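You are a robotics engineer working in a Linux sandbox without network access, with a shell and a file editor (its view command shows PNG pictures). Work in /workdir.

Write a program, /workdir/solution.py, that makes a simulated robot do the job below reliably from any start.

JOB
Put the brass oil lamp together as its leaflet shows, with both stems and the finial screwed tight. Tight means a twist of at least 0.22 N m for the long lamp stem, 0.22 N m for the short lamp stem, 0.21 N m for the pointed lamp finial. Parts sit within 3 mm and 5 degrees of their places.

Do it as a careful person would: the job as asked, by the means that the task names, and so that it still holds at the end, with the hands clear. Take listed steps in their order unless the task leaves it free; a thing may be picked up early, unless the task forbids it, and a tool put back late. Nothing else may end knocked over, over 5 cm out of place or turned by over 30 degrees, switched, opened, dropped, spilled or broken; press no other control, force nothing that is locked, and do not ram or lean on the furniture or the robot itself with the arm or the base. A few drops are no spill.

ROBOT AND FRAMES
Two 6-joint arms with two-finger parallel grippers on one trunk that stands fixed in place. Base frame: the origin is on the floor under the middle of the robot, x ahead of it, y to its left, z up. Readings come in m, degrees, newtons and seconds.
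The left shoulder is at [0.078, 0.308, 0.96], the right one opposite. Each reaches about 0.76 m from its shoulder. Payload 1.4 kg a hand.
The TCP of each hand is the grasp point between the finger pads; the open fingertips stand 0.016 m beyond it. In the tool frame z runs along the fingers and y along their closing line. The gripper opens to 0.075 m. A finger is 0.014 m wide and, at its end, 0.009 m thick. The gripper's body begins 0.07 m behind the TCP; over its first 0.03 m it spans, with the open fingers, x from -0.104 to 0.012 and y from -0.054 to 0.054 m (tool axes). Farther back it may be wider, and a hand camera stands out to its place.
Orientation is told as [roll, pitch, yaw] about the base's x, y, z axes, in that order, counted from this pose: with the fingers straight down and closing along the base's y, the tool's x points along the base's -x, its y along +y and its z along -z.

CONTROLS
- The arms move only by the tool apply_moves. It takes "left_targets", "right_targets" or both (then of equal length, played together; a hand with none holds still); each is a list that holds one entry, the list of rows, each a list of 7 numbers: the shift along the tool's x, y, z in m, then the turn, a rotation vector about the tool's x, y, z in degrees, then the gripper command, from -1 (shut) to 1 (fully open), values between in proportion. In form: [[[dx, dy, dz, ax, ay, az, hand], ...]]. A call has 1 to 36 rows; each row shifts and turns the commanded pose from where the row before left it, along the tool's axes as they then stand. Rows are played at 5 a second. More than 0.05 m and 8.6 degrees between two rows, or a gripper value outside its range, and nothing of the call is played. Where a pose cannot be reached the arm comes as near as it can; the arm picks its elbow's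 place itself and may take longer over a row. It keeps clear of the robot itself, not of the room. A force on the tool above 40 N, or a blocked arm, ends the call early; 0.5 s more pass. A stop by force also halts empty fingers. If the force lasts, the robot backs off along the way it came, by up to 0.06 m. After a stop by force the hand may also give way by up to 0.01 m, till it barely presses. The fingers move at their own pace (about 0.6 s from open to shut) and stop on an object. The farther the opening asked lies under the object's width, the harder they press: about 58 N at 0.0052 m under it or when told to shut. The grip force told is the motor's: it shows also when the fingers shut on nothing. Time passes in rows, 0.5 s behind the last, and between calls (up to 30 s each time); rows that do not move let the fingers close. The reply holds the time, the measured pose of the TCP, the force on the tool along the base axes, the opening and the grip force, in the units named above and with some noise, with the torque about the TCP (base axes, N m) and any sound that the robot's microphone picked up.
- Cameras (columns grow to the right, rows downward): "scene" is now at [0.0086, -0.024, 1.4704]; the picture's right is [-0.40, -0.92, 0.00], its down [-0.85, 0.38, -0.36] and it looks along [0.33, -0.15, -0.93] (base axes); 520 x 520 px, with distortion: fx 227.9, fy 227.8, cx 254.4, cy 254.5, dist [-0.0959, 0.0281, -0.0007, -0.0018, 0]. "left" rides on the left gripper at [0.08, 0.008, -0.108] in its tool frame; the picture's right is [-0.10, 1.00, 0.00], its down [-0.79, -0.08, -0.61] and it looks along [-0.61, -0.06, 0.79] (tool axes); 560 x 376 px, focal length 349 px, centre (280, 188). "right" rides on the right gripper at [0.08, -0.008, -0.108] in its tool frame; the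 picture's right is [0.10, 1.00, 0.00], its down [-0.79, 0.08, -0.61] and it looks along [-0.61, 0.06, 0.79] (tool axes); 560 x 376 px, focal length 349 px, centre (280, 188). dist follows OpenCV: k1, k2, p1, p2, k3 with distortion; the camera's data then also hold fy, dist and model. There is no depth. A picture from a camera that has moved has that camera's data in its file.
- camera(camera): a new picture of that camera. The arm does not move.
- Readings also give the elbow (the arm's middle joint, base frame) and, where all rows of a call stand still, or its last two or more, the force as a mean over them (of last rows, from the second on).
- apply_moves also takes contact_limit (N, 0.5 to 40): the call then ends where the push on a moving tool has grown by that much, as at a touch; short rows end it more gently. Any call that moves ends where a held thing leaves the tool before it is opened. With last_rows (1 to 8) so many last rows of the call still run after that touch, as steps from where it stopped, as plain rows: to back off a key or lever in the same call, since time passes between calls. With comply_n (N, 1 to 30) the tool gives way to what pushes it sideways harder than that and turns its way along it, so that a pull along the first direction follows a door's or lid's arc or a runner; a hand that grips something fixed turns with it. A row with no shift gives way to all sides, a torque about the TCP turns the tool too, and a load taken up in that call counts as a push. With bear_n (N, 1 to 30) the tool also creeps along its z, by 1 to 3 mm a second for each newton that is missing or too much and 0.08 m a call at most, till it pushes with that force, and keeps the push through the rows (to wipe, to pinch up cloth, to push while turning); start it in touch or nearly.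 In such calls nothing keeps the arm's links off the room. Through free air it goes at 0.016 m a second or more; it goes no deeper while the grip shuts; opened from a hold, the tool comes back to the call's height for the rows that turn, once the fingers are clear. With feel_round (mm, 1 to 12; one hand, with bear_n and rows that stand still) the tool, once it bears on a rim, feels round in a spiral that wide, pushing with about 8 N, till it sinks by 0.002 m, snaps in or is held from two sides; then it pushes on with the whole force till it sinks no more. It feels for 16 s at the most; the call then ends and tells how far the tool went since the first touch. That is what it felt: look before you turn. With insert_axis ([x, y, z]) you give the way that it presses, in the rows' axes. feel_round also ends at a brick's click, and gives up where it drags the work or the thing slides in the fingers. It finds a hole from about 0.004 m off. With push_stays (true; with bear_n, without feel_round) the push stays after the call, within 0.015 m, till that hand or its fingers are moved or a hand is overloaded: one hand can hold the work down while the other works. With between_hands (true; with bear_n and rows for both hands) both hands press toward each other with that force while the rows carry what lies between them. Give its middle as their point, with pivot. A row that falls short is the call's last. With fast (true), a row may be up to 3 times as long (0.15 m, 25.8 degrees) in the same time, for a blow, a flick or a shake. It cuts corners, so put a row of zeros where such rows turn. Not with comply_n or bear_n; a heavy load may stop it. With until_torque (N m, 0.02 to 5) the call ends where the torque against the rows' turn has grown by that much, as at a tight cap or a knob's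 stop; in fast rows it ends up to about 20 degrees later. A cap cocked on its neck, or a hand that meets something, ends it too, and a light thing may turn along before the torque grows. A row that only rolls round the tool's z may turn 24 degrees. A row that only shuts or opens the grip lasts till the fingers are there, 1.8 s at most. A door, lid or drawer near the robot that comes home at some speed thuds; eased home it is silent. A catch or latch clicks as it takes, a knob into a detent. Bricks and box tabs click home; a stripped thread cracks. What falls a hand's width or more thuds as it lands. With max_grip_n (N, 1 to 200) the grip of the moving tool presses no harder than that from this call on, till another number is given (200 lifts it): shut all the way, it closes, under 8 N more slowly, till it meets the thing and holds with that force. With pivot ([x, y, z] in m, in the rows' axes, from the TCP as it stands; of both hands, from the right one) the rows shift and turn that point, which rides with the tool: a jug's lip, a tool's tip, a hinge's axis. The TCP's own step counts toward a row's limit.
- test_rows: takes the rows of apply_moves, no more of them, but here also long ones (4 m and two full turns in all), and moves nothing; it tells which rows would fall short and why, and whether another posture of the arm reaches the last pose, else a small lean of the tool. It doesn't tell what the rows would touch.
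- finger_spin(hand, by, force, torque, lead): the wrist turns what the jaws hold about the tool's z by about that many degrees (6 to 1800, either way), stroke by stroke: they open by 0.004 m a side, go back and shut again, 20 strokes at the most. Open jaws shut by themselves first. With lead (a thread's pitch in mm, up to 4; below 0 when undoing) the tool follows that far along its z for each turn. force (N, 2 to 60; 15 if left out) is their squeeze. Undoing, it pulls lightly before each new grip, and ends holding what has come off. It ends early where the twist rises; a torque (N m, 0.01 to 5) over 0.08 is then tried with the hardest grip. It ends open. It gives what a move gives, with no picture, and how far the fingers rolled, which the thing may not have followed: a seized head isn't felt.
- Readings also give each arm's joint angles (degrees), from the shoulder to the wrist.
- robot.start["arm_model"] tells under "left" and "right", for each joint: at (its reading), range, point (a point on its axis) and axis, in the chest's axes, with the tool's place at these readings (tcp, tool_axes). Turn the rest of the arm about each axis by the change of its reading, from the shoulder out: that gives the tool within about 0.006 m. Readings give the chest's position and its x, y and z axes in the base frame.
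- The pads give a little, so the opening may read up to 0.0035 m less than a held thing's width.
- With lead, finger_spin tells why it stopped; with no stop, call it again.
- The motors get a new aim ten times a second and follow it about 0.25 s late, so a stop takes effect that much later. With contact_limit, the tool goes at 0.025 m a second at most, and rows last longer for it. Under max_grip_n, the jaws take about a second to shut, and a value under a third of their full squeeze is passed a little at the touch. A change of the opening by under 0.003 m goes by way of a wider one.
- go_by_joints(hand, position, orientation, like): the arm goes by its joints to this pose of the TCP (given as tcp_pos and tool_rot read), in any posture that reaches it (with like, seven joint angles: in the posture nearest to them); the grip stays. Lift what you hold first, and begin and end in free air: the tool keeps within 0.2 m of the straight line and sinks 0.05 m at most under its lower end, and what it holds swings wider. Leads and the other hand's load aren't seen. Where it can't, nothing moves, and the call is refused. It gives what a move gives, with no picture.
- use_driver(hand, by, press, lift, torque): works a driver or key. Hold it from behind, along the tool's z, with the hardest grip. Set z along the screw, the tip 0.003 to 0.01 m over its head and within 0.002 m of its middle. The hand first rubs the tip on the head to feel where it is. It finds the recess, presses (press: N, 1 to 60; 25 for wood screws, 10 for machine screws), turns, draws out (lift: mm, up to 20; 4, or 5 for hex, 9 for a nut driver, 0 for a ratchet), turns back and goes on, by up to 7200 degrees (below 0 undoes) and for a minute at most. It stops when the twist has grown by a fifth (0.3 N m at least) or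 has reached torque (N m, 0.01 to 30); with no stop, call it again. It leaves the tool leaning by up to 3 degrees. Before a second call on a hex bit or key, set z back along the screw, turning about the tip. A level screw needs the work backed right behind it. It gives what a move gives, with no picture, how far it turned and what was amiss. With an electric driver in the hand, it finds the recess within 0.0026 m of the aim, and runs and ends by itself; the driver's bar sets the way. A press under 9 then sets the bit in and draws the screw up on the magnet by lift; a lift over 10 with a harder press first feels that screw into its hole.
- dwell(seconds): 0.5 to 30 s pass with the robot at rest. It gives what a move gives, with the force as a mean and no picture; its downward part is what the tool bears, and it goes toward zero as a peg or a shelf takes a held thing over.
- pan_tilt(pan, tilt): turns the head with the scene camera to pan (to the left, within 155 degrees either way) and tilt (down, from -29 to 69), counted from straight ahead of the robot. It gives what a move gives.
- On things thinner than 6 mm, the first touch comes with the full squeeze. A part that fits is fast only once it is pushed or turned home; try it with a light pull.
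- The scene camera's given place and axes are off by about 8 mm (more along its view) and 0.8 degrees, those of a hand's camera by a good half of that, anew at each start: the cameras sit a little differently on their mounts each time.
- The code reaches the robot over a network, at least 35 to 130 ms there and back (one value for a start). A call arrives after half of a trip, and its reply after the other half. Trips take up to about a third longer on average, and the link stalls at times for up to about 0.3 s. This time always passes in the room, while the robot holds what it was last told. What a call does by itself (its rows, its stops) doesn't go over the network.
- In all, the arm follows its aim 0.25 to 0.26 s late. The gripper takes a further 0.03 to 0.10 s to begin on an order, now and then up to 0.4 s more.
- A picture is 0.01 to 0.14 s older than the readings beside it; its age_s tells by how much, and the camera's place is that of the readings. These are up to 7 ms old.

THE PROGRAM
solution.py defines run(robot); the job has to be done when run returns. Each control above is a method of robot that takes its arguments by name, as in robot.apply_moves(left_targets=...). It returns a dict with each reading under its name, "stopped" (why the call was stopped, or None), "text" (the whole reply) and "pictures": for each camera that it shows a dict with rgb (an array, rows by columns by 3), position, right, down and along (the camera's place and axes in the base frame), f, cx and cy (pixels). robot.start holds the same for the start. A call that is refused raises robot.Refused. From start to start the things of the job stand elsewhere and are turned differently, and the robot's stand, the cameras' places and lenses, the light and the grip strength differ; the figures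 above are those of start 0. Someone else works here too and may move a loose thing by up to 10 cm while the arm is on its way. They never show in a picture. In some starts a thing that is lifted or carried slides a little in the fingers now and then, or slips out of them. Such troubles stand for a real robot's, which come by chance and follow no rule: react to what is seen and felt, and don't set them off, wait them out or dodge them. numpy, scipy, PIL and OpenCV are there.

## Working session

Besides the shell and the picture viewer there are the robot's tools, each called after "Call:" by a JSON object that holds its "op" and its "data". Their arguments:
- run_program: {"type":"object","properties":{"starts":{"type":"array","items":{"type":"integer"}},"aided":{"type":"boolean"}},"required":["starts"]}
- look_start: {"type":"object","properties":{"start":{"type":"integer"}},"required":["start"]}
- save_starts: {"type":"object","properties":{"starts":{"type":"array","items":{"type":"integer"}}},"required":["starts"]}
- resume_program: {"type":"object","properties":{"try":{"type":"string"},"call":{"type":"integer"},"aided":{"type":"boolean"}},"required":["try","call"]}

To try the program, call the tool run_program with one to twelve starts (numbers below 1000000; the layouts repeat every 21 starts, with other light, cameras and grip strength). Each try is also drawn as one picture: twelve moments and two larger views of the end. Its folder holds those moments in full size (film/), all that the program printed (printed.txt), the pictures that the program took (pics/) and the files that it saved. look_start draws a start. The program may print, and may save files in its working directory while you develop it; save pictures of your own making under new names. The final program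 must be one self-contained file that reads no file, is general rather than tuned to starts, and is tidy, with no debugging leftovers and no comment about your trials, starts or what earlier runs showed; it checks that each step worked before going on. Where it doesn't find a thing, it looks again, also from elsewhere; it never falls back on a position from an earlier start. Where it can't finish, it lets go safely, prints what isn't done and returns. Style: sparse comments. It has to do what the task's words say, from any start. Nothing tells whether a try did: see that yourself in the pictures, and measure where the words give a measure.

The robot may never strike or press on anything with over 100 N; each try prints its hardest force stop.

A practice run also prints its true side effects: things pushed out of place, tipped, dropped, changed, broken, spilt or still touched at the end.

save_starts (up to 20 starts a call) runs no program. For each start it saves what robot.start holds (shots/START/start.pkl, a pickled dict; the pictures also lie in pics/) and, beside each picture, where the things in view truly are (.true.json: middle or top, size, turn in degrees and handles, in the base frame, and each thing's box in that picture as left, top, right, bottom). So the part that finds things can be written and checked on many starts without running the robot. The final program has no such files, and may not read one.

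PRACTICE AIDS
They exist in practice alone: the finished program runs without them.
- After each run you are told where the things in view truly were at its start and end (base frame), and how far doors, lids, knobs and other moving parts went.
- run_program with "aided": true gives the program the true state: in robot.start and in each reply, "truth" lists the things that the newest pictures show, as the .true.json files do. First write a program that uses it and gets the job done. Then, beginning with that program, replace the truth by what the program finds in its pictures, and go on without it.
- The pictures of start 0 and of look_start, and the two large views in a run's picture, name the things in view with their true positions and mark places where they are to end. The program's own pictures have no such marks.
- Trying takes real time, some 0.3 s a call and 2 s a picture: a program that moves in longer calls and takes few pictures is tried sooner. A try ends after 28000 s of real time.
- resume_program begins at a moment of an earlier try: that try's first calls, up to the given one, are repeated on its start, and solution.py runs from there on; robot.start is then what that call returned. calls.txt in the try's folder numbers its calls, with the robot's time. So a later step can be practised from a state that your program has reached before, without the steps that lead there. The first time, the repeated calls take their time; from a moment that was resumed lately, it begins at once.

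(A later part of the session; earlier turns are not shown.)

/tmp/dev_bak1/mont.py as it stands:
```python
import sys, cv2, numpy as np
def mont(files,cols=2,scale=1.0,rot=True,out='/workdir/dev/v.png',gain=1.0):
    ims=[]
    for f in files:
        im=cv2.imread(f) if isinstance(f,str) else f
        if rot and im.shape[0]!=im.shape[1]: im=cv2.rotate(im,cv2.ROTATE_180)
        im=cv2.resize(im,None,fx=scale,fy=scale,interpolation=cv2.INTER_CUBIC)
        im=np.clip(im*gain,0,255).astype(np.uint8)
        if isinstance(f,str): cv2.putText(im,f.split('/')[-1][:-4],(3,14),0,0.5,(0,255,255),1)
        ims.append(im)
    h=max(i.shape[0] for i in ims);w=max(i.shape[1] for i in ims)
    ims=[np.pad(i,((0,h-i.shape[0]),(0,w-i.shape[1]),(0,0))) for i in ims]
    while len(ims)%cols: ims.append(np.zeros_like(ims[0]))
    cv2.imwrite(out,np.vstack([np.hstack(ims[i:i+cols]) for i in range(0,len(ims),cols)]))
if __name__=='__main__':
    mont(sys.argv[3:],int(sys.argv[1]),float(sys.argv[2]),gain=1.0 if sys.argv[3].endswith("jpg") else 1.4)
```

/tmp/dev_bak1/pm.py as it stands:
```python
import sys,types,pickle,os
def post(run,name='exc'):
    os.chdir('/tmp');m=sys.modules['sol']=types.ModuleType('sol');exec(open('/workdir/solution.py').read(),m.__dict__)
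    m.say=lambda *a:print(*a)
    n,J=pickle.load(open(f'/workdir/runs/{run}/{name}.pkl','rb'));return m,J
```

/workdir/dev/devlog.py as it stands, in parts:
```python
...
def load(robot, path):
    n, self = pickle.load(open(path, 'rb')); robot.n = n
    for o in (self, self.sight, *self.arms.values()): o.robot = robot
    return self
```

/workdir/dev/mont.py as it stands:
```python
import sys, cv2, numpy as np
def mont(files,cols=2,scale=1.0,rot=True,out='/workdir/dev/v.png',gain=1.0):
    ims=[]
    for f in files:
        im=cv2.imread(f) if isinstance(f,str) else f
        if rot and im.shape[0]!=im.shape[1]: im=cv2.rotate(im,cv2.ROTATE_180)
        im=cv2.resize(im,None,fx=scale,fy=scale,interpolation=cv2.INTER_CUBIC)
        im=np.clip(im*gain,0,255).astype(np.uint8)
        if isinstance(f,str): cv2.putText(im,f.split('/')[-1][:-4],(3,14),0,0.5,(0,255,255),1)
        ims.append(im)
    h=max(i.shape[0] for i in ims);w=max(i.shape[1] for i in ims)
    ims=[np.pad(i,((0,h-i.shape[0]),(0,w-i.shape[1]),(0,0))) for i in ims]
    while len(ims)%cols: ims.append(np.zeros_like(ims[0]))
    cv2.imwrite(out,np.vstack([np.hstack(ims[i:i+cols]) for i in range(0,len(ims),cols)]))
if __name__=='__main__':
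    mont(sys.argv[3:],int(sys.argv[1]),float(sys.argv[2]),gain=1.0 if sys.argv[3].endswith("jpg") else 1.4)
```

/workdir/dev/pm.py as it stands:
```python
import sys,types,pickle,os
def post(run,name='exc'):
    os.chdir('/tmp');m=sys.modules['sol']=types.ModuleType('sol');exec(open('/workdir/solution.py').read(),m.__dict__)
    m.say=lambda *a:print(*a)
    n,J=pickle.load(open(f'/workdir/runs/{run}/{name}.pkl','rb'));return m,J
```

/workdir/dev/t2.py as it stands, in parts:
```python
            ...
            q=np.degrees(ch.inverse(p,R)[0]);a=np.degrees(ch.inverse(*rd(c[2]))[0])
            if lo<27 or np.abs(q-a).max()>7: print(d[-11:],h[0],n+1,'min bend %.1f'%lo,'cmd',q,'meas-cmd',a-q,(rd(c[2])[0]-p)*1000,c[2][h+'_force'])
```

```bash
cd /workdir/dev && python3 t2.py 026_start4 026_start11 026_start15 026_start18| cut -c1-220 | head -60; grep -n "pick\|TROUBLE\|look\|miss" /workdir/runs/026_start11/log.txt | sed -n 10,40p | cut -c1-200
```

```text
026_start11 l 469 min bend 25.2 cmd [-57.7  36.2  25.2  98.3  47.1 -69.6] meas-cmd [ 0.   1.2 -2.2  1.8  0.  -1. ] [ 0.1 -0.1 -0.5] [0.8, -1.3, 2.7]
026_start11 l 470 min bend 25.2 cmd [-57.7  36.2  25.2  98.3  47.1 -69.6] meas-cmd [ 0.   1.3 -2.2  1.8  0.  -1. ] [ 0.1 -0.2 -0.6] [0.8, -0.5, 0.6]
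026_start11 r 39 min bend 0.0 cmd [19.3 91.8  0.  35.9  3.   0.5] meas-cmd [ 0.2 -2.5  3.  -8.3  0.   0.3] [20.8 10.9 33. ] [-2.9, -0.2, 9.0]
026_start11 r 41 min bend 10.9 cmd [19.2 64.1 47.6 16.1  3.1  0.5] meas-cmd [ 0.4  1.   3.  -8.1 -0.1  0.4] [ 5.5  6.8 -8.5] [9.6, 4.3, -2.5]
026_start11 r 44 min bend 47.6 cmd [19.2 64.1 47.6 16.1  3.1  0.5] meas-cmd [ 0.4  1.   2.8 -8.3 -0.1  0.4] [ 6.9  7.2 -6.1] [1.4, 1.0, -0.3]
026_start11 r 45 min bend 47.7 cmd [22.5 64.5 48.1 14.7  4.6 -0.8] meas-cmd [ 0.4  0.6  3.1 -8.2 -0.7  0.5] [ 6.6  5.6 -3.9] [-5.0, -1.6, 2.9]
026_start11 r 47 min bend 44.5 cmd [22.1 67.  44.5 19.3  5.  -1.1] meas-cmd [ 0.3  0.8  2.4 -8.4 -0.3  0.4] [10.2  7.2 -2. ] [-7.4, -3.4, 2.5]
026_start11 r 49 min bend 44.3 cmd [21.9 68.  44.3 18.8  5.1 -1.2] meas-cmd [ 0.4  1.   2.1 -8.  -0.4  0.5] [ 9.3  7.6 -3.7] [-8.5, -2.7, 2.2]
026_start11 r 50 min bend 44.4 cmd [21.8 67.8 44.5 18.8  5.1 -1.3] meas-cmd [ 0.3  1.2  2.5 -8.3 -0.3  0.5] [ 8.6  6.2 -6.8] [4.7, 2.0, -0.7]
026_start11 r 51 min bend 44.3 cmd [21.9 67.7 44.3 18.8  5.  -1.4] meas-cmd [ 0.2  1.2  2.8 -8.3 -0.2  0.5] [ 7.4  5.6 -8.5] [0.5, 0.4, -2.2]
026_start11 r 52 min bend 44.0 cmd [21.9 67.7 44.  18.8  5.  -1.4] meas-cmd [ 0.2  1.3  1.9 -7.7 -0.1  0.5] [ 9.1  6.4 -5.9] [-3.2, -2.2, -1.3]
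026_start11 r 53 min bend 43.3 cmd [21.9 68.7 43.9 17.9  5.  -1.4] meas-cmd [ 0.3  1.4  1.1 -7.6 -0.1  0.3] [11.5  8.4 -1.9] [4.0, 1.8, -0.5]
026_start11 r 54 min bend 44.6 cmd [24.6 62.6 56.8 11.1  3.   0.3] meas-cmd [ 0.2  2.1  1.2 -9.4 -1.  -0.3] [15.4  5.6 -3.2] [-0.1, -1.1, -0.8]
026_start11 r 55 min bend 54.9 cmd [24.1 58.8 54.9 16.7  3.3  0. ] meas-cmd [ 0.3  1.2  3.4 -9.3 -0.5  0.1] [ 7.2  5.6 -9.5] [-4.0, -1.0, -1.2]
026_start11 r 58 min bend 56.7 cmd [20.8 52.5 65.4  9.4  2.9  0.8] meas-cmd [ 0.2  1.4  3.6 -9.2  0.2 -0.1] [  4.4   4.1 -11.5] [6.4, 3.5, -2.8]
026_start11 r 59 min bend 65.4 cmd [20.8 52.5 65.4  9.4  2.9  0.8] meas-cmd [ 0.2  1.3  3.8 -9.3  0.  -0.1] [  3.9   3.9 -11.2] [5.4, 1.8, -2.2]
026_start11 r 61 min bend 46.5 cmd [20.9 66.4 46.5 14.3  3.   0.7] meas-cmd [ 0.5  0.8  2.7 -8.7 -0.1  0.1] [ 7.9  8.6 -2. ] [-9.6, -3.8, 2.0]
026_start11 r 63 min bend 25.4 cmd [20.9 77.7 25.4 28.1  2.8  0.8] meas-cmd [ 0.2  0.5  2.6 -8.   0.1  0.2] [11.   7.7 -1.1] [-13.6, -5.4, 2.5]
026_start11 r 65 min bend 23.6 cmd [20.7 78.5 23.6 28.9  2.8  0.6] meas-cmd [ 0.3  0.1  3.7 -8.3  0.1  0.4] [ 8.4  7.1 -4.6] [13.8, 5.5, -4.6]
026_start11 r 66 min bend 22.8 cmd [20.7 78.7 22.8 28.9  2.8  0.4] meas-cmd [ 0.3 -0.   3.6 -8.2  0.1  0.6] [ 9.1  7.5 -2. ] [3.8, 1.2, -0.5]
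026_start11 r 67 min bend 22.7 cmd [20.7 78.9 22.7 28.9  2.8  0.2] meas-cmd [ 0.3 -0.1  3.7 -8.2 -0.   0.6] [ 9.1  7.9 -1. ] [-8.5, -3.2, 1.3]
026_start11 r 68 min bend 22.7 cmd [20.6 79.  22.7 28.9  2.9  0.2] meas-cmd [ 0.3  0.2  3.3 -8.4 -0.1  0.5] [10.3  8.  -1.4] [-5.8, -2.3, 1.4]
026_start11 r 69 min bend 22.7 cmd [20.6 79.  22.7 28.9  2.9  0.2] meas-cmd [ 0.2  0.4  2.8 -8.4  0.3  0.4] [11.6  8.5 -0.3] [8.3, 3.2, 0.9]
026_start11 r 70 min bend 21.4 cmd [20.5 75.6 21.4 31.2  3.2  0.1] meas-cmd [ 0.1 -1.3  7.6 -8.7  0.   0.5] [ -0.    2.3 -15. ] [15.1, 5.9, -7.8]
026_start11 r 72 min bend 24.9 cmd [ 35.8  23.1 104.   -2.1   1.6   2.4] meas-cmd [  0.7   3.3   4.4 -12.7  -1.6  -0.5] [  4.4   4.8 -16. ] [6.1, 2.9, -0.6]
026_start11 r 75 min bend 99.0 cmd [ 35.6  20.8 102.7   1.5   2.7   2.5] meas-cmd [  0.8   3.1   5.6 -10.8  -1.4  -0.5] [ -4.3  -0.7 -29.1] [0.5, 0.5, -5.5]
026_start11 r 76 min bend 99.0 cmd [ 35.3  21.2 101.4   0.4   3.    2.6] meas-cmd [ 0.8  2.6  5.8 -9.7 -1.3 -0.6] [ -7.2  -2.2 -29.8] [4.9, 2.7, -4.5]
026_start11 r 77 min bend 99.0 cmd [ 35.3  21.9 101.7  -0.7   3.    2.6] meas-cmd [ 0.7  2.6  5.4 -9.4 -1.3 -0.6] [ -6.   -2.1 -27.7] [-3.3, -2.4, 0.0]
026_start11 r 79 min bend 99.0 cmd [ 35.4  24.  102.5  -3.5   3.    2.6] meas-cmd [ 0.6  2.7  4.8 -9.9 -1.4 -0.6] [ -3.4  -1.2 -23.6] [-5.5, -3.7, 5.9]
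026_start11 r 80 min bend 99.0 cmd [ 35.2  22.  102.6  -1.8   2.6   2.7] meas-cmd [ 0.4  2.5  5.3 -9.5 -0.7 -0.6] [ -5.2  -3.  -26. ] [-0.3, -1.0, -0.2]
026_start11 r 81 min bend 99.0 cmd [ 35.2  24.  103.3  -4.5   2.6   2.7] meas-cmd [  0.4   2.7   4.9 -10.6  -0.7  -0.6] [ -2.4  -0.3 -21. ] [-7.0, -5.3, 6.2]
026_start11 r 82 min bend 99.0 cmd [ 35.1  22.  103.4  -2.6   2.6   2.7] meas-cmd [ 0.5  2.9  5.2 -9.5 -0.8 -0.6] [ -6.   -2.  -27.9] [-0.3, -0.4, -1.1]
026_start11 r 83 min bend 99.0 cmd [ 35.1  23.3 103.9  -4.3   2.6   2.7] meas-cmd [  0.5   3.    4.6 -10.1  -0.8  -0.6] [ -2.7   0.1 -23.1] [-6.6, -3.6, 3.3]
026_start11 r 84 min bend 99.0 cmd [ 35.2  22.1 103.6  -2.8   2.6   2.7] meas-cmd [ 0.4  3.   5.3 -9.9 -0.7 -0.6] [ -5.8  -2.5 -28.5] [0.6, 0.3, -0.3]
026_start11 r 85 min bend 99.0 cmd [ 35.2  23.1 104.   -4.2   2.6   2.7] meas-cmd [  0.5   3.    4.7 -10.3  -0.8  -0.6] [ -2.9  -0.2 -23.7] [-5.2, -3.8, 3.0]
026_start11 r 86 min bend 99.0 cmd [ 35.2  21.7 104.2  -3.    2.6   2.7] meas-cmd [ 0.6  2.9  5.  -9.4 -0.8 -0.7] [ -6.1  -1.4 -27.3] [-2.8, -2.0, -0.3]
026_start11 r 88 min bend 99.0 cmd [ 35.2  22.7 104.5  -4.3   2.6   2.8] meas-cmd [  0.5   3.1   4.8 -10.4  -0.7  -0.7] [ -3.1  -0.4 -24.2] [-4.2, -3.1, 3.3]
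026_start11 r 89 min bend 99.0 cmd [ 35.2  21.8 106.8  -8.6   2.6   2.5] meas-cmd [  0.5   3.6   4.9 -10.1  -0.9  -0.4] [ -5.7  -1.9 -28.6] [-2.6, -3.2, 1.0]
026_start11 r 90 min bend 99.0 cmd [ 35.2  22.6 107.   -9.6   2.6   2.5] meas-cmd [  0.6   3.8   4.3 -10.9  -1.   -0.4] [ -2.2   1.  -24.1] [-6.4, -5.2, 8.0]
026_start11 r 91 min bend 99.0 cmd [ 35.4  21.6 107.   -8.6   2.4   2.6] meas-cmd [  0.5   3.8   4.7 -10.   -0.8  -0.5] [ -4.9  -1.8 -29.1] [-2.1, -2.4, -0.6]
026_start11 r 92 min bend 99.0 cmd [ 35.5  22.4 107.2  -9.6   2.4   2.6] meas-cmd [  0.4   3.7   4.5 -10.8  -0.7  -0.5] [ -2.8  -0.2 -24.6] [-2.3, -2.7, 3.7]
026_start11 r 93 min bend 99.0 cmd [ 35.3  21.2 107.5  -8.6   2.6   2.5] meas-cmd [ 0.4  3.8  4.4 -9.7 -0.7 -0.5] [ -4.1  -1.8 -28.7] [-3.4, -2.5, 0.0]
026_start11 r 94 min bend 99.0 cmd [ 35.3  22.1 107.8  -9.9   2.6   2.5] meas-cmd [  0.4   3.8   4.3 -10.8  -0.9  -0.4] [ -1.8   0.  -24.1] [-2.6, -2.2, 4.0]
026_start11 r 95 min bend 99.0 cmd [ 35.3  21.3 107.2  -8.5   2.5   2.5] meas-cmd [ 0.5  3.9  4.4 -9.8 -0.9 -0.4] [ -3.9  -1.4 -28.8] [-2.1, -1.4, -0.4]
026_start11 r 97 min bend 99.0 cmd [ 35.3  22.1 107.4  -9.5   2.5   2.5] meas-cmd [  0.4   3.8   4.2 -10.3  -0.8  -0.4] [ -2.1  -0.8 -25.4] [-3.4, -2.9, 3.9]
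026_start11 r 98 min bend 99.0 cmd [ 35.6  21.1 109.1 -11.8   2.1   2.5] meas-cmd [  0.3   4.1   4.5 -10.2  -0.6  -0.8] [ -4.3  -2.3 -29.3] [1.0, -0.7, 0.8]
026_start11 r 99 min bend 99.0 cmd [ 35.6  22.  109.4 -12.9   2.1   2.5] meas-cmd [  0.3   4.1   4.3 -11.1  -0.7  -0.8] [ -1.6  -1.1 -24.4] [-6.5, -4.5, 3.1]
026_start11 r 100 min bend 99.0 cmd [ 35.3  21.  109.1 -11.7   2.4   2.4] meas-cmd [ 0.5  3.8  4.5 -9.9 -0.9 -0.6] [ -4.7  -2.2 -27.8] [0.4, 0.4, 0.2]
026_start11 r 101 min bend 99.0 cmd [ 35.3  22.2 109.4 -13.3   2.4   2.4] meas-cmd [  0.3   3.9   4.2 -11.   -0.8  -0.6] [ -1.7  -0.9 -23.1] [-5.9, -3.8, 4.4]
026_start11 r 102 min bend 99.0 cmd [ 35.6  21.3 108.8 -11.7   2.1   2.5] meas-cmd [  0.3   4.1   4.5 -10.1  -0.6  -0.8] [ -4.4  -2.5 -29.8] [-3.0, -2.6, 0.0]
026_start11 r 103 min bend 99.0 cmd [ 35.6  22.1 109.  -12.7   2.1   2.5] meas-cmd [  0.4   3.9   4.3 -10.5  -0.6  -0.7] [ -2.9  -1.2 -25. ] [-1.1, -0.8, 2.4]
026_start11 r 104 min bend 99.0 cmd [ 35.5  20.8 109.4 -11.8   2.2   2.5] meas-cmd [  0.4   4.2   4.5 -10.1  -0.7  -0.7] [ -4.6  -2.5 -30. ] [-2.7, -1.6, -0.1]
026_start11 r 106 min bend 99.0 cmd [ 35.5  21.5 109.6 -12.6   2.2   2.5] meas-cmd [ 0.3  3.9  4.3 -9.8 -0.6 -0.7] [ -3.9  -2.8 -27.5] [-8.1, -6.3, 4.8]
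026_start11 r 107 min bend 99.0 cmd [ 35.4  21.1 109.  -11.9   2.3   2.4] meas-cmd [ 0.3  3.8  4.5 -9.6 -0.8 -0.6] [ -5.   -3.5 -29.1] [-2.1, -1.9, 0.4]
026_start11 r 108 min bend 99.0 cmd [ 35.4  22.2 109.3 -13.4   2.3   2.4] meas-cmd [  0.3   3.8   4.3 -10.2  -0.8  -0.7] [ -2.8  -2.5 -24.7] [-1.6, -1.8, 2.6]
026_start11 r 109 min bend 99.0 cmd [ 35.8  21.  109.1 -12.    1.9   2.7] meas-cmd [ 0.2  4.   4.4 -9.8 -0.5 -0.9] [ -4.   -3.7 -29.5] [-2.9, -2.7, 0.1]
026_start11 r 110 min bend 99.0 cmd [ 35.9  22.1 109.4 -13.3   1.9   2.7] meas-cmd [  0.3   4.1   4.2 -10.6  -0.6  -0.8] [ -2.2  -1.6 -25.1] [-1.6, -1.7, 2.2]
026_start11 r 111 min bend 99.0 cmd [ 35.5  20.8 109.4 -12.1   2.2   2.5] meas-cmd [ 0.4  3.9  4.4 -9.9 -0.8 -0.7] [ -4.5  -2.3 -28. ] [0.2, 0.8, 0.0]
026_start11 r 112 min bend 99.0 cmd [ 35.5  22.1 109.8 -13.8   2.2   2.5] meas-cmd [ 0.3  4.3  4.2 -9.6 -0.7 -0.8] [ -4.8  -3.2 -30.1] [-2.9, -1.4, -0.9]
026_start11 r 113 min bend 99.0 cmd [ 35.5  22.8 109.9 -14.6   2.2   2.5] meas-cmd [ 0.4  4.5  4.1 -9.7 -0.8 -0.8] [ -5.2  -3.  -31.2] [-4.1, -3.6, -0.2]
19:[21] look scene [-0.1  0.   0.5] [0. 0. 0.] lamp 0.84/54 drip 0.92/31 long 0.84/44 bead 0.96/24 shor 0.85/34 fini 0.84/13 
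21:[24] look right [0.9 0.4 1. ] [ 0.  -0.3  0. ] drip 0.80/435 
22:[26] look right [ 1.  -0.6 -1. ] [ 0.1 -0.2 -0.2] drip 0.64/445 oil  0.77/29 
26:[32] look right [-2.1 -1.2 -1. ] [-0.1  0.1 -0.2] drip 0.59/397 oil  0.77/50 
28:[33] look scene [0.1 0.5 0.2] [-0.1  0.  -0. ] lamp 0.83/72 drip 0.89/26 long 0.82/44 bead 0.98/24 shor 0.89/33 fini 0.87/22 
29:pick drip dish right 0 (np.int64(50),)
30:[36] look right [0.2 0.3 0.7] [ 0.  -0.1  0. ] drip 0.85/378 
31:[38] look right [0.7 0.3 1.7] [ 0.  -0.2  0. ] drip 0.82/511 
32:      miss [('drip dish', array([ 62.8, 690. ]), False)]
33:[40] look right [0. 0. 0.] [0. 0. 0.]  
34:TROUBLE the drip dish has been moved
35:[42] look scene [-0.1  0.3 -0.5] [-0.1 -0.   0.1] lamp 0.80/72 drip 0.90/53 long 0.81/44 bead 0.97/24 shor 0.86/35 oil  0.84/6 fini 0.90/22 ['FRESH drip dish']
36:[43] look scene [ 0.   0.1 -0.1] [-0.  0.  0.] lamp 0.82/71 drip 0.89/54 long 0.82/44 bead 0.96/24 shor 0.89/34 oil  0.67/7 fini 0.85/22 
38:[46] look right [0.1 0.1 0.2] [-0.1 -0.   0. ] drip 0.75/477 
39:[48] look right [0.1 0.2 0.3] [-0. -0.  0.] drip 0.71/481 
43:[56] look right [-0.9 -0.  -0. ] [-0.1 -0.   0. ] drip 0.80/455 
45:[57] look scene [ 0.1 -0.   0.1] [-0.  0. -0.] lamp 0.82/72 drip 0.91/15 long 0.83/44 bead 0.97/24 shor 0.87/34 fini 0.88/22 
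46:pick drip dish right 0 (np.int64(50),)
47:[60] look right [-0.  -0.9 -0.3] [-0.1  0.1 -0. ] drip 0.81/416 oil  0.98/32 
48:[62] look right [ 0.5 -0.4  0.5] [ 0.  -0.1 -0.1] drip 0.73/581 
49:[64] look right [0.  0.3 0.3] [ 0. -0.  0.] drip 0.69/616 
52:[71] look right [-0.1 -0.   0.1] [0. 0. 0.] drip 0.61/629 
54:      miss [('drip dish', array([ 32., 584.]), False)]
56:[73] look right [2.5 0.9 1.4] [ 0.3 -0.6 -0.4] lamp 0.87/26 drip 0.75/593 long 0.92/109 shor 0.95/48 
58:[74] look scene [-0.1 -0.9 -0.1] [ 0.1 -0.  -0. ] lamp 0.84/28 drip 0.83/29 long 0.82/44 bead 0.98/24 shor 0.89/34 oil  0.72/21 
59:[78] look right [0.9 1.4 0.8] [ 0.3 -0.3  0.2] lamp 0.92/25 drip 0.76/598 long 0.92/97 shor 0.91/47 
65:[87] look right [0.7 0.5 0.5] [ 0.2 -0.2 -0. ] lamp 0.88/32 drip 0.61/647 long 0.94/99 shor 0.91/46 
71:[96] look right [0.4 0.5 0.4] [ 0.1 -0.1  0. ] lamp 0.87/34 drip 0.53/656 long 0.90/106 shor 0.93/60 
77:[105] look right [0.4 0.2 0.3] [ 0.1 -0.1 -0. ] lamp 0.84/36 drip 0.51/660 long 0.92/106 shor 0.90/60 
83:[114] look right [0.1 0.5 0.4] [ 0.  -0.   0.1] lamp 0.90/73 drip 0.54/672 long 0.93/105 shor 0.88/43 
92:[120] look right [ 0.1 -0.6 -0.3] [-0.1  0.1 -0.2] lamp 0.93/16 drip 0.85/256 long 0.93/110 shor 0.93/60 
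```

```bash
cd /workdir/dev && sed -e 's/if lo<27 or np.abs(q-a).max()>7:/if h=="right" and 18<n<46:/' t2.py > t3.py && python3 t3.py 026_start4 026_start11 | cut -c1-200; python3 - <<'E'
import pickle
c=pickle.load(open('/workdir/runs/026_start11/calls.pkl','rb'))
for n in (37,39,41):
    print(n,c[n-1][1]);print([l for l in c[n-1][2]['text'].split('\n') if not l.startswith(('left','chest','head'))]);print()
E
```

```text
026_start11 r 22 min bend 67.1 cmd [ 28.1  43.   67.1  56.  -12.7  73.1] meas-cmd [-0.  -0.3  0.1 -0.1 -0.  -0.3] [ 0.5 -0.3  1.9] [-0.7, 0.1, -0.4]
026_start11 r 23 min bend 48.1 cmd [22.4 64.5 48.1 14.7 -3.1  5.7] meas-cmd [ 0.2  0.  -0.6  0.6 -0.5  0.3] [0.2 1.9 2.3] [3.9, 2.7, -0.5]
026_start11 r 25 min bend 47.0 cmd [22.  67.5 47.  13.1 -2.8  5.5] meas-cmd [ 0.2 -0.1 -0.1  0.2 -0.3  0.2] [-0.1  1.4  1.5] [-8.2, -3.4, 2.1]
026_start11 r 27 min bend 47.3 cmd [22.1 68.1 48.2 11.4 -2.8  5.4] meas-cmd [-0.1 -0.2 -0.2  0.3 -0.1  0.1] [ 0.8 -0.5  2.5] [1.9, 1.5, 0.7]
026_start11 r 28 min bend 48.1 cmd [22.3 68.2 48.1 11.3 -3.   5.4] meas-cmd [-0.  -0.2 -0.3  0.5  0.1  0.1] [0.5 0.3 2.8] [-2.2, 0.2, 1.8]
026_start11 r 29 min bend 48.0 cmd [22.3 69.3 48.  10.4 -3.   5.4] meas-cmd [ 0.  -0.4 -0.1 -0.6  0.1  0.1] [3.3 2.3 6.8] [1.9, 0.5, 3.1]
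026_start11 r 30 min bend 48.9 cmd [23.8 61.9 63.6  2.4 -4.1  6.4] meas-cmd [-0.   0.  -0.4 -2.9 -0.4 -0.4] [10.8  3.  10.8] [7.6, 2.1, -0.6]
026_start11 r 31 min bend 61.3 cmd [23.5 58.2 61.3  8.3 -3.9  6.2] meas-cmd [ 0.1  0.4 -0.  -0.6 -0.6 -0.2] [ 1.   0.1 -2.3] [7.3, 3.7, -4.2]
026_start11 r 34 min bend 60.3 cmd [19.7 54.8 60.3 12.   3.   0.5] meas-cmd [ 0.1  0.4 -0.1 -0.6 -0.2  0.3] [ 1.4  1.  -1.3] [6.1, 2.1, -2.6]
026_start11 r 35 min bend 60.3 cmd [19.7 54.8 60.3 12.   3.   0.5] meas-cmd [ 0.1  0.3 -0.5  0.4 -0.1  0.1] [-0.   1.2 -1.3] [-1.7, -0.6, -1.4]
026_start11 r 37 min bend 37.2 cmd [19.5 70.9 37.2 19.2  3.   0.5] meas-cmd [ 0.3  0.4 -1.3  0.3 -0.1  0.1] [2.1 4.2 3.8] [-12.0, -3.9, 1.8]
026_start11 r 39 min bend 0.0 cmd [19.3 91.8  0.  35.9  3.   0.5] meas-cmd [ 0.2 -2.5  3.  -8.3  0.   0.3] [20.8 10.9 33. ] [-2.9, -0.2, 9.0]
026_start11 r 41 min bend 10.9 cmd [19.2 64.1 47.6 16.1  3.1  0.5] meas-cmd [ 0.4  1.   3.  -8.1 -0.1  0.4] [ 5.5  6.8 -8.5] [9.6, 4.3, -2.5]
026_start11 r 44 min bend 47.6 cmd [19.2 64.1 47.6 16.1  3.1  0.5] meas-cmd [ 0.4  1.   2.8 -8.3 -0.1  0.4] [ 6.9  7.2 -6.1] [1.4, 1.0, -0.3]
026_start11 r 45 min bend 47.7 cmd [22.5 64.5 48.1 14.7  4.6 -0.8] meas-cmd [ 0.4  0.6  3.1 -8.2 -0.7  0.5] [ 6.6  5.6 -3.9] [-5.0, -1.6, 2.9]
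/026_start4 r 21 min bend 58.8 cmd [ 7.  53.4 58.8 17.9  0.2 -0.5] meas-cmd [ 0.1 -0.   0.3 -0.2  0.  -0.1] [-0.6  1.1 -0.8] [-8.7, -0.6, 0.7]
/026_start4 r 22 min bend 58.8 cmd [ 7.  53.4 58.8 17.9  0.2 -0.5] meas-cmd [ 0.3 -0.   0.2 -0.2 -0.3 -0.1] [-0.5  1.7 -0.5] [-0.7, 0.8, 0.8]
/026_start4 r 24 min bend 39.2 cmd [ 7.1 68.2 39.2 22.8  0.2 -0.3] meas-cmd [-0.1 -0.3  0.8 -1.  -0.2 -0.2] [ 1.1 -1.8  1.5] [-11.4, -1.0, 1.5]
/026_start4 r 26 min bend 14.3 cmd [ 7.1 83.3 14.3 33.1  0.4 -0.4] meas-cmd [ 0.1 -1.8 -0.3 -8.8 -0.2  0.1] [32.4  4.9 49.1] [-4.0, -1.0, 14.8]
/026_start4 r 29 min bend 15.4 cmd [-58.6 -10.9  99.4  76.7   1.1  -9.6] meas-cmd [ 0.1  0.1 -0.2 -0.1 -0.1  0. ] [ 1.  -1.2  0.7] [2.0, -2.6, 1.0]
/026_start4 r 31 min bend 65.9 cmd [ 6.8 52.3 65.9  7.1  0.2 -0.4] meas-cmd [-0.1  0.3 -0.5  0.3 -0.  -0.1] [ 1.2 -0.9 -0.3] [-2.6, -1.0, 2.0]
/026_start4 r 32 min bend 65.9 cmd [ 6.8 52.3 65.9  7.1  0.2 -0.4] meas-cmd [-0.1  0.3 -0.6  0.3 -0.  -0.1] [ 1.4 -0.7 -0.4] [-5.8, -0.2, 1.6]
/026_start4 r 34 min bend 46.9 cmd [ 6.8 66.3 46.9 12.   0.1 -0.2] meas-cmd [-0.   0.4 -0.5 -0.5 -0.1 -0.2] [ 2.8 -0.6  0.8] [-11.0, -1.7, 1.9]
/026_start4 r 36 min bend 27.2 cmd [ 7.  78.4 27.2 20.1  0.1 -0.1] meas-cmd [-0.2 -0.5  0.9 -0.9  0.2 -0.4] [ 0.9 -2.   2.3] [-11.9, -1.7, 3.6]
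/026_start4 r 38 min bend 22.1 cmd [ 7.1 81.  22.1 22.7 -0.1  0. ] meas-cmd [-0.2 -0.5  0.9 -1.3  0.4 -0.5] [ 1.8 -1.3  2.6] [-12.8, -1.2, 2.5]
/026_start4 r 39 min bend 22.1 cmd [ 7.1 81.  22.1 22.7 -0.1  0. ] meas-cmd [-0.1 -0.3  0.4 -0.6  0.2 -0.1] [ 1.3 -0.8  2.6] [-9.5, -1.5, 1.8]
/026_start4 r 40 min bend 21.0 cmd [ 7.2 77.3 21.  27.1 -0.   0.1] meas-cmd [ 0.2  0.3  0.5  1.9 -0.2 -0. ] [ -8.9   0.5 -13. ] [13.8, 2.0, -6.1]
/026_start4 r 42 min bend 24.8 cmd [ 12.9  12.9 118.   -6.2   2.4  -1.9] meas-cmd [ 0.   0.6 -0.1  2.2 -0.3  0.3] [ -6.7  -2.2 -10.2] [6.6, 1.3, -5.2]
/026_start4 r 45 min bend 99.0 cmd [ 12.6  13.3 119.3  -9.5   3.1  -2.6] meas-cmd [-0.3  0.2  0.2  2.4  0.1  0.3] [-8.2 -3.5 -9.9] [3.0, 0.8, -2.7]
/026_start4 r 46 min bend 99.0 cmd [ 12.9  14.4 119.7 -11.4   2.9  -2.5] meas-cmd [-0.1  0.1  0.4  2.   0.2  0.2] [-8.1 -2.3 -9. ] [0.6, 0.4, -0.3]
37 {'right_targets': [[[0.0020446772836157923, -0.0010758245318429214, 0.015595419601012184, 0.11007136085994562, 0.24726985814171873, 0.06051184855539849, 0.3333333333333335], [0.00023610156252223524, -0.001489239526223098, 0.014065253673081509, 0.03549605842819027, -0.017133609096798844, 0.02764140009879303, 0.3333333333333335], [0.0002333851096591082, -0.0014786291045333238, 0.014039203283585513, 0.03539057345298022, -0.019090133810188013, 0.02764779023270414, 0.3333333333333335], [0.00023569990534702111, -0.0014675417753459471, 0.014002720806420663, 0.03529036183727815, -0.021238062592670724, 0.027635157565457143, 0.3333333333333335]]]}
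['time_s: 74.8', 'right_tcp_pos: [0.6941, -0.0626, 0.7912]', 'right_tool_rot: [3.7, -53.2, 18.7]', 'right_force: [-12.0, -3.9, 1.8]', 'right_moment: [0.04, -0.07, -0.01]', 'right_opening: 0.0501', 'right_grasp_force: 0.0', 'right_joint angles: [19.8, 71.3, 0.0, 49.7, 5.9, 87.1, 0.6]', 'right_elbow: [0.3153, -0.2093, 1.0456]', "right joints allow a turn about the tool's z of: [120.0, -120.0]"]

39 {'right_targets': [[[-0.0006139188871898465, -0.00026493514294996415, 0.002990625605431728, 0.004277850076970324, 0.02435965666322354, 0.0063140082246013595, 0.3333333333333335], [-0.0009151390890134409, -0.0005174883562719218, 0.005636751576280254, 0.008545122631821904, 0.0487172605004846, 0.01264512616766205, 0.3333333333333335], [-0.0005619756402209797, -0.0006220082768610221, 0.006387048257924185, 0.010661552928588787, 0.060892718145028946, 0.015838474179546657, 0.3333333333333335], [7.903072393040944e-05, -0.0005925128729533522, 0.005638146493552978, 0.01063947258825317, 0.06088842002227742, 0.015874083617340305, 0.3333333333333335], [0.0007136141268084609, -0.0005612316552453464, 0.004872755396844192, 0.01061736754002684, 0.06088410855998675, 0.015909672435052445, 0.3333333333333335], [0.0013404254860793835, -0.0005282197221109703, 0.004092395928326924, 0.010595237807391904, 0.060879783766289275, 0.015945240602704875, 0.3333333333333335], [0.001958144267097762, -0.000493537151003402, 0.0032986293919294437, 0.010573083413874721, 0.06087544564929672, 0.015980788090383113, 0.3333333333333335], [0.0020041307127304764, -0.00036880259992695875, 0.002059636581499435, 0.00844249807581924, 0.04869722443302129, 0.012810210200884482, 0.3333333333333335], [0.001145860637041599, -0.0001754896412080255, 0.000835062294500475, 0.004215921508441671, 0.02434756594733394, 0.006413627845187079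, 0.3333333333333335]]]}
['time_s: 77.6', 'right_tcp_pos: [0.7374, -0.0496, 0.7944]', 'right_tool_rot: [4.4, -60.0, 18.0]', 'right_force: [-2.9, -0.2, 9.0]', 'right_moment: [0.0, 0.04, -0.03]', 'right_opening: 0.0501', 'right_grasp_force: 0.1', 'right_joint angles: [19.5, 89.0, 0.0, 17.7, 13.3, 87.0, 0.8]', 'right_elbow: [0.3284, -0.2057, 0.9627]', "right joints allow a turn about the tool's z of: [120.0, -120.0]"]

41 {'right_targets': [[[-0.01657369405527028, 0.0014643463269082611, -0.003918086505363784, -0.10149295621970067, -2.9631263670073866, -0.11923081905969651, 0.3333333333333335], [-0.014160464145590834, 0.0016613323273027124, -0.007568833829330186, -0.10847104544900102, -2.9631079429887173, -0.11599053707392683, 0.3333333333333335], [0.00550290107692848, -8.323791338878083e-05, -0.012143685659960888, 0.053017482218145943, 1.4990431781943305, 0.059153100533053886, 0.3333333333333335], [0.005850556781528247, -9.726476959098433e-05, -0.01207765774973427, 0.05310229661892451, 1.4973356970839544, 0.05904783723764459, 0.3333333333333335], [0.006181470874618929, -0.00011313863246931143, -0.011968737460557106, 0.053198942426928526, 1.4960078180054945, 0.0589623859913021, 0.3333333333333335], [0.006503755729927806, -0.00012991929632602507, -0.01183696132743623, 0.05330521960961709, 1.4948846419586719, 0.05888779333860245, 0.3333333333333335]]]}
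['time_s: 81.3', 'right_tcp_pos: [0.6804, -0.0689, 0.7915]', 'right_tool_rot: [4.3, -56.2, 18.1]', 'right_force: [9.6, 4.3, -2.5]', 'right_moment: [-0.04, 0.11, 0.02]', 'right_opening: 0.0501', 'right_grasp_force: 0.1', 'right_joint angles: [19.6, 65.1, 0.0, 64.4, -5.8, 86.9, 0.8]', 'right_elbow: [0.3031, -0.2123, 1.0724]', "right joints allow a turn about the tool's z of: [110.0, -120.0]"]
```

```bash
cd /workdir/dev && awk '/CHECKPOINT short/{f=1} f{print; n++} n>32{exit}' /workdir/runs/026_start18/log.txt | cut -c1-220; python3 mont.py 3 0.9 $(ls /workdir/runs/026_start18/d2[12]*.jpg | sed -n 3,8p)
```

```text
CHECKPOINT short 208
[209] look scene [-0.   0.1 -0.4] [-0. -0.  0.] lamp 0.86/32 drip 0.86/60 shor 0.71/11 fini 0.90/29 
pick short stem right -5 (np.int64(40),)
[212] look right [ 0.2 -0.  -0.1] [ 0.  -0.  -0.1] lamp 0.97/44 drip 0.71/121 long 0.91/91 bead 0.95/9 shor 0.92/172 
[214] look right [-0.2  0.  -0. ] [-0.   0.   0.1] lamp 0.90/91 drip 0.72/154 long 0.84/38 shor 0.88/219 
[216] look right [-0.  -0.2 -0. ] [-0.   0.   0.1] lamp 0.55/140 drip 0.67/182 shor 0.81/281 
[218] shut t=362 tcp [515.8  45.2 776.3] aim- [ 1.2 -0.  -0. ] [ 0.2 -0.2 -0.2] F [-5.9 -4.5  3.7] M [-0.04, -0.04, 0.02] op 33.1 g 55.6
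      in hand [-3.1  0.   2.6] lean 39.7 side -0.1 op 33.1
  [219] TRUE MOVE short lamp stem [0.516, 0.044, 0.777] [0.518, 0.031, 0.778] 0
      miss [('short stem', array([ 21.6, 254. ]), False)]
      reseat [ -9.1 -12.1 -18.4] 11.999994823205215 0.843227029745801
[220] look right [ 0.8 -0.9 -0.5] [-0.1 -0.1 -0.2] lamp 0.92/69 drip 0.70/143 shor 0.84/241 
      in hand [16.6 -5.9 24.2] lean 39.1 side 5.8 op 34.7
      miss [('short stem', array([  5.1, 195. ]), False)]
      shaken
      reseat [-8.9 -2.3  2.7] 5.968840654181606 0.7777551671253616
[222] look right [-0. -0.  0.] [-0. -0.  0.] shor 0.78/175 
      in hand [17.7 -0.  24.7] lean 40.3 side 0.2 op 6.7
TROUBLE the short stem has slipped
  [224] TEXT heard: thud
[225] look scene [0.3 0.5 0.3] [-0.1  0.1  0. ] lamp 0.89/27 drip 0.86/66 bead 0.73/18 shor 0.87/34 fini 0.87/29 ['FRESH short stem']
[226] look scene [0.1 0.2 0.1] [-0.  0.  0.] lamp 0.89/27 drip 0.85/66 bead 0.73/18 shor 0.86/34 fini 0.86/29 
[228] look right [-0.4 -0.3 -0.1] [-0.2  0.   0. ] lamp 0.90/98 drip 0.85/123 long 0.86/43 bead 0.90/24 shor 0.92/118 
[230] look right [ 0.9 -0.2 -0. ] [ 0.1 -0.  -0.3] lamp 0.84/59 drip 0.81/86 long 0.98/17 shor 0.94/99 fini 0.96/68 
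      miss [('oil dish', array([0., 8.]), False)]
[231] look scene [0.  0.1 0. ] [-0.  0. -0.] shor 0.72/12 
      short stem mid [298.1 124.  747.1] tilt [-54.6 -17.4] True true ([0.296, 0.122, 0.747], -73.0, 90)
pick short stem right 0 (np.int64(70), np.int64(180))
[234] look right [ 0.6 -0.3 -0.1] [-0.  -0.1 -0.1] lamp 0.93/87 drip 0.88/101 long 0.72/37 shor 0.95/118 fini 0.94/41 
[236] look right [-0.7  0.3  0.1] [0.  0.  0.1] lamp 0.91/77 drip 0.87/61 shor 0.95/131 
TROUBLE the arm fell short
[239] look scene [ 0.1 -0.1  0.2] [ 0.  0. -0.] bead 0.92/13 oil  0.63/24 
[240] look scene [ 0.1 -0.1  0.2] [ 0.  0. -0.] bead 0.93/13 oil  0.63/25 
```

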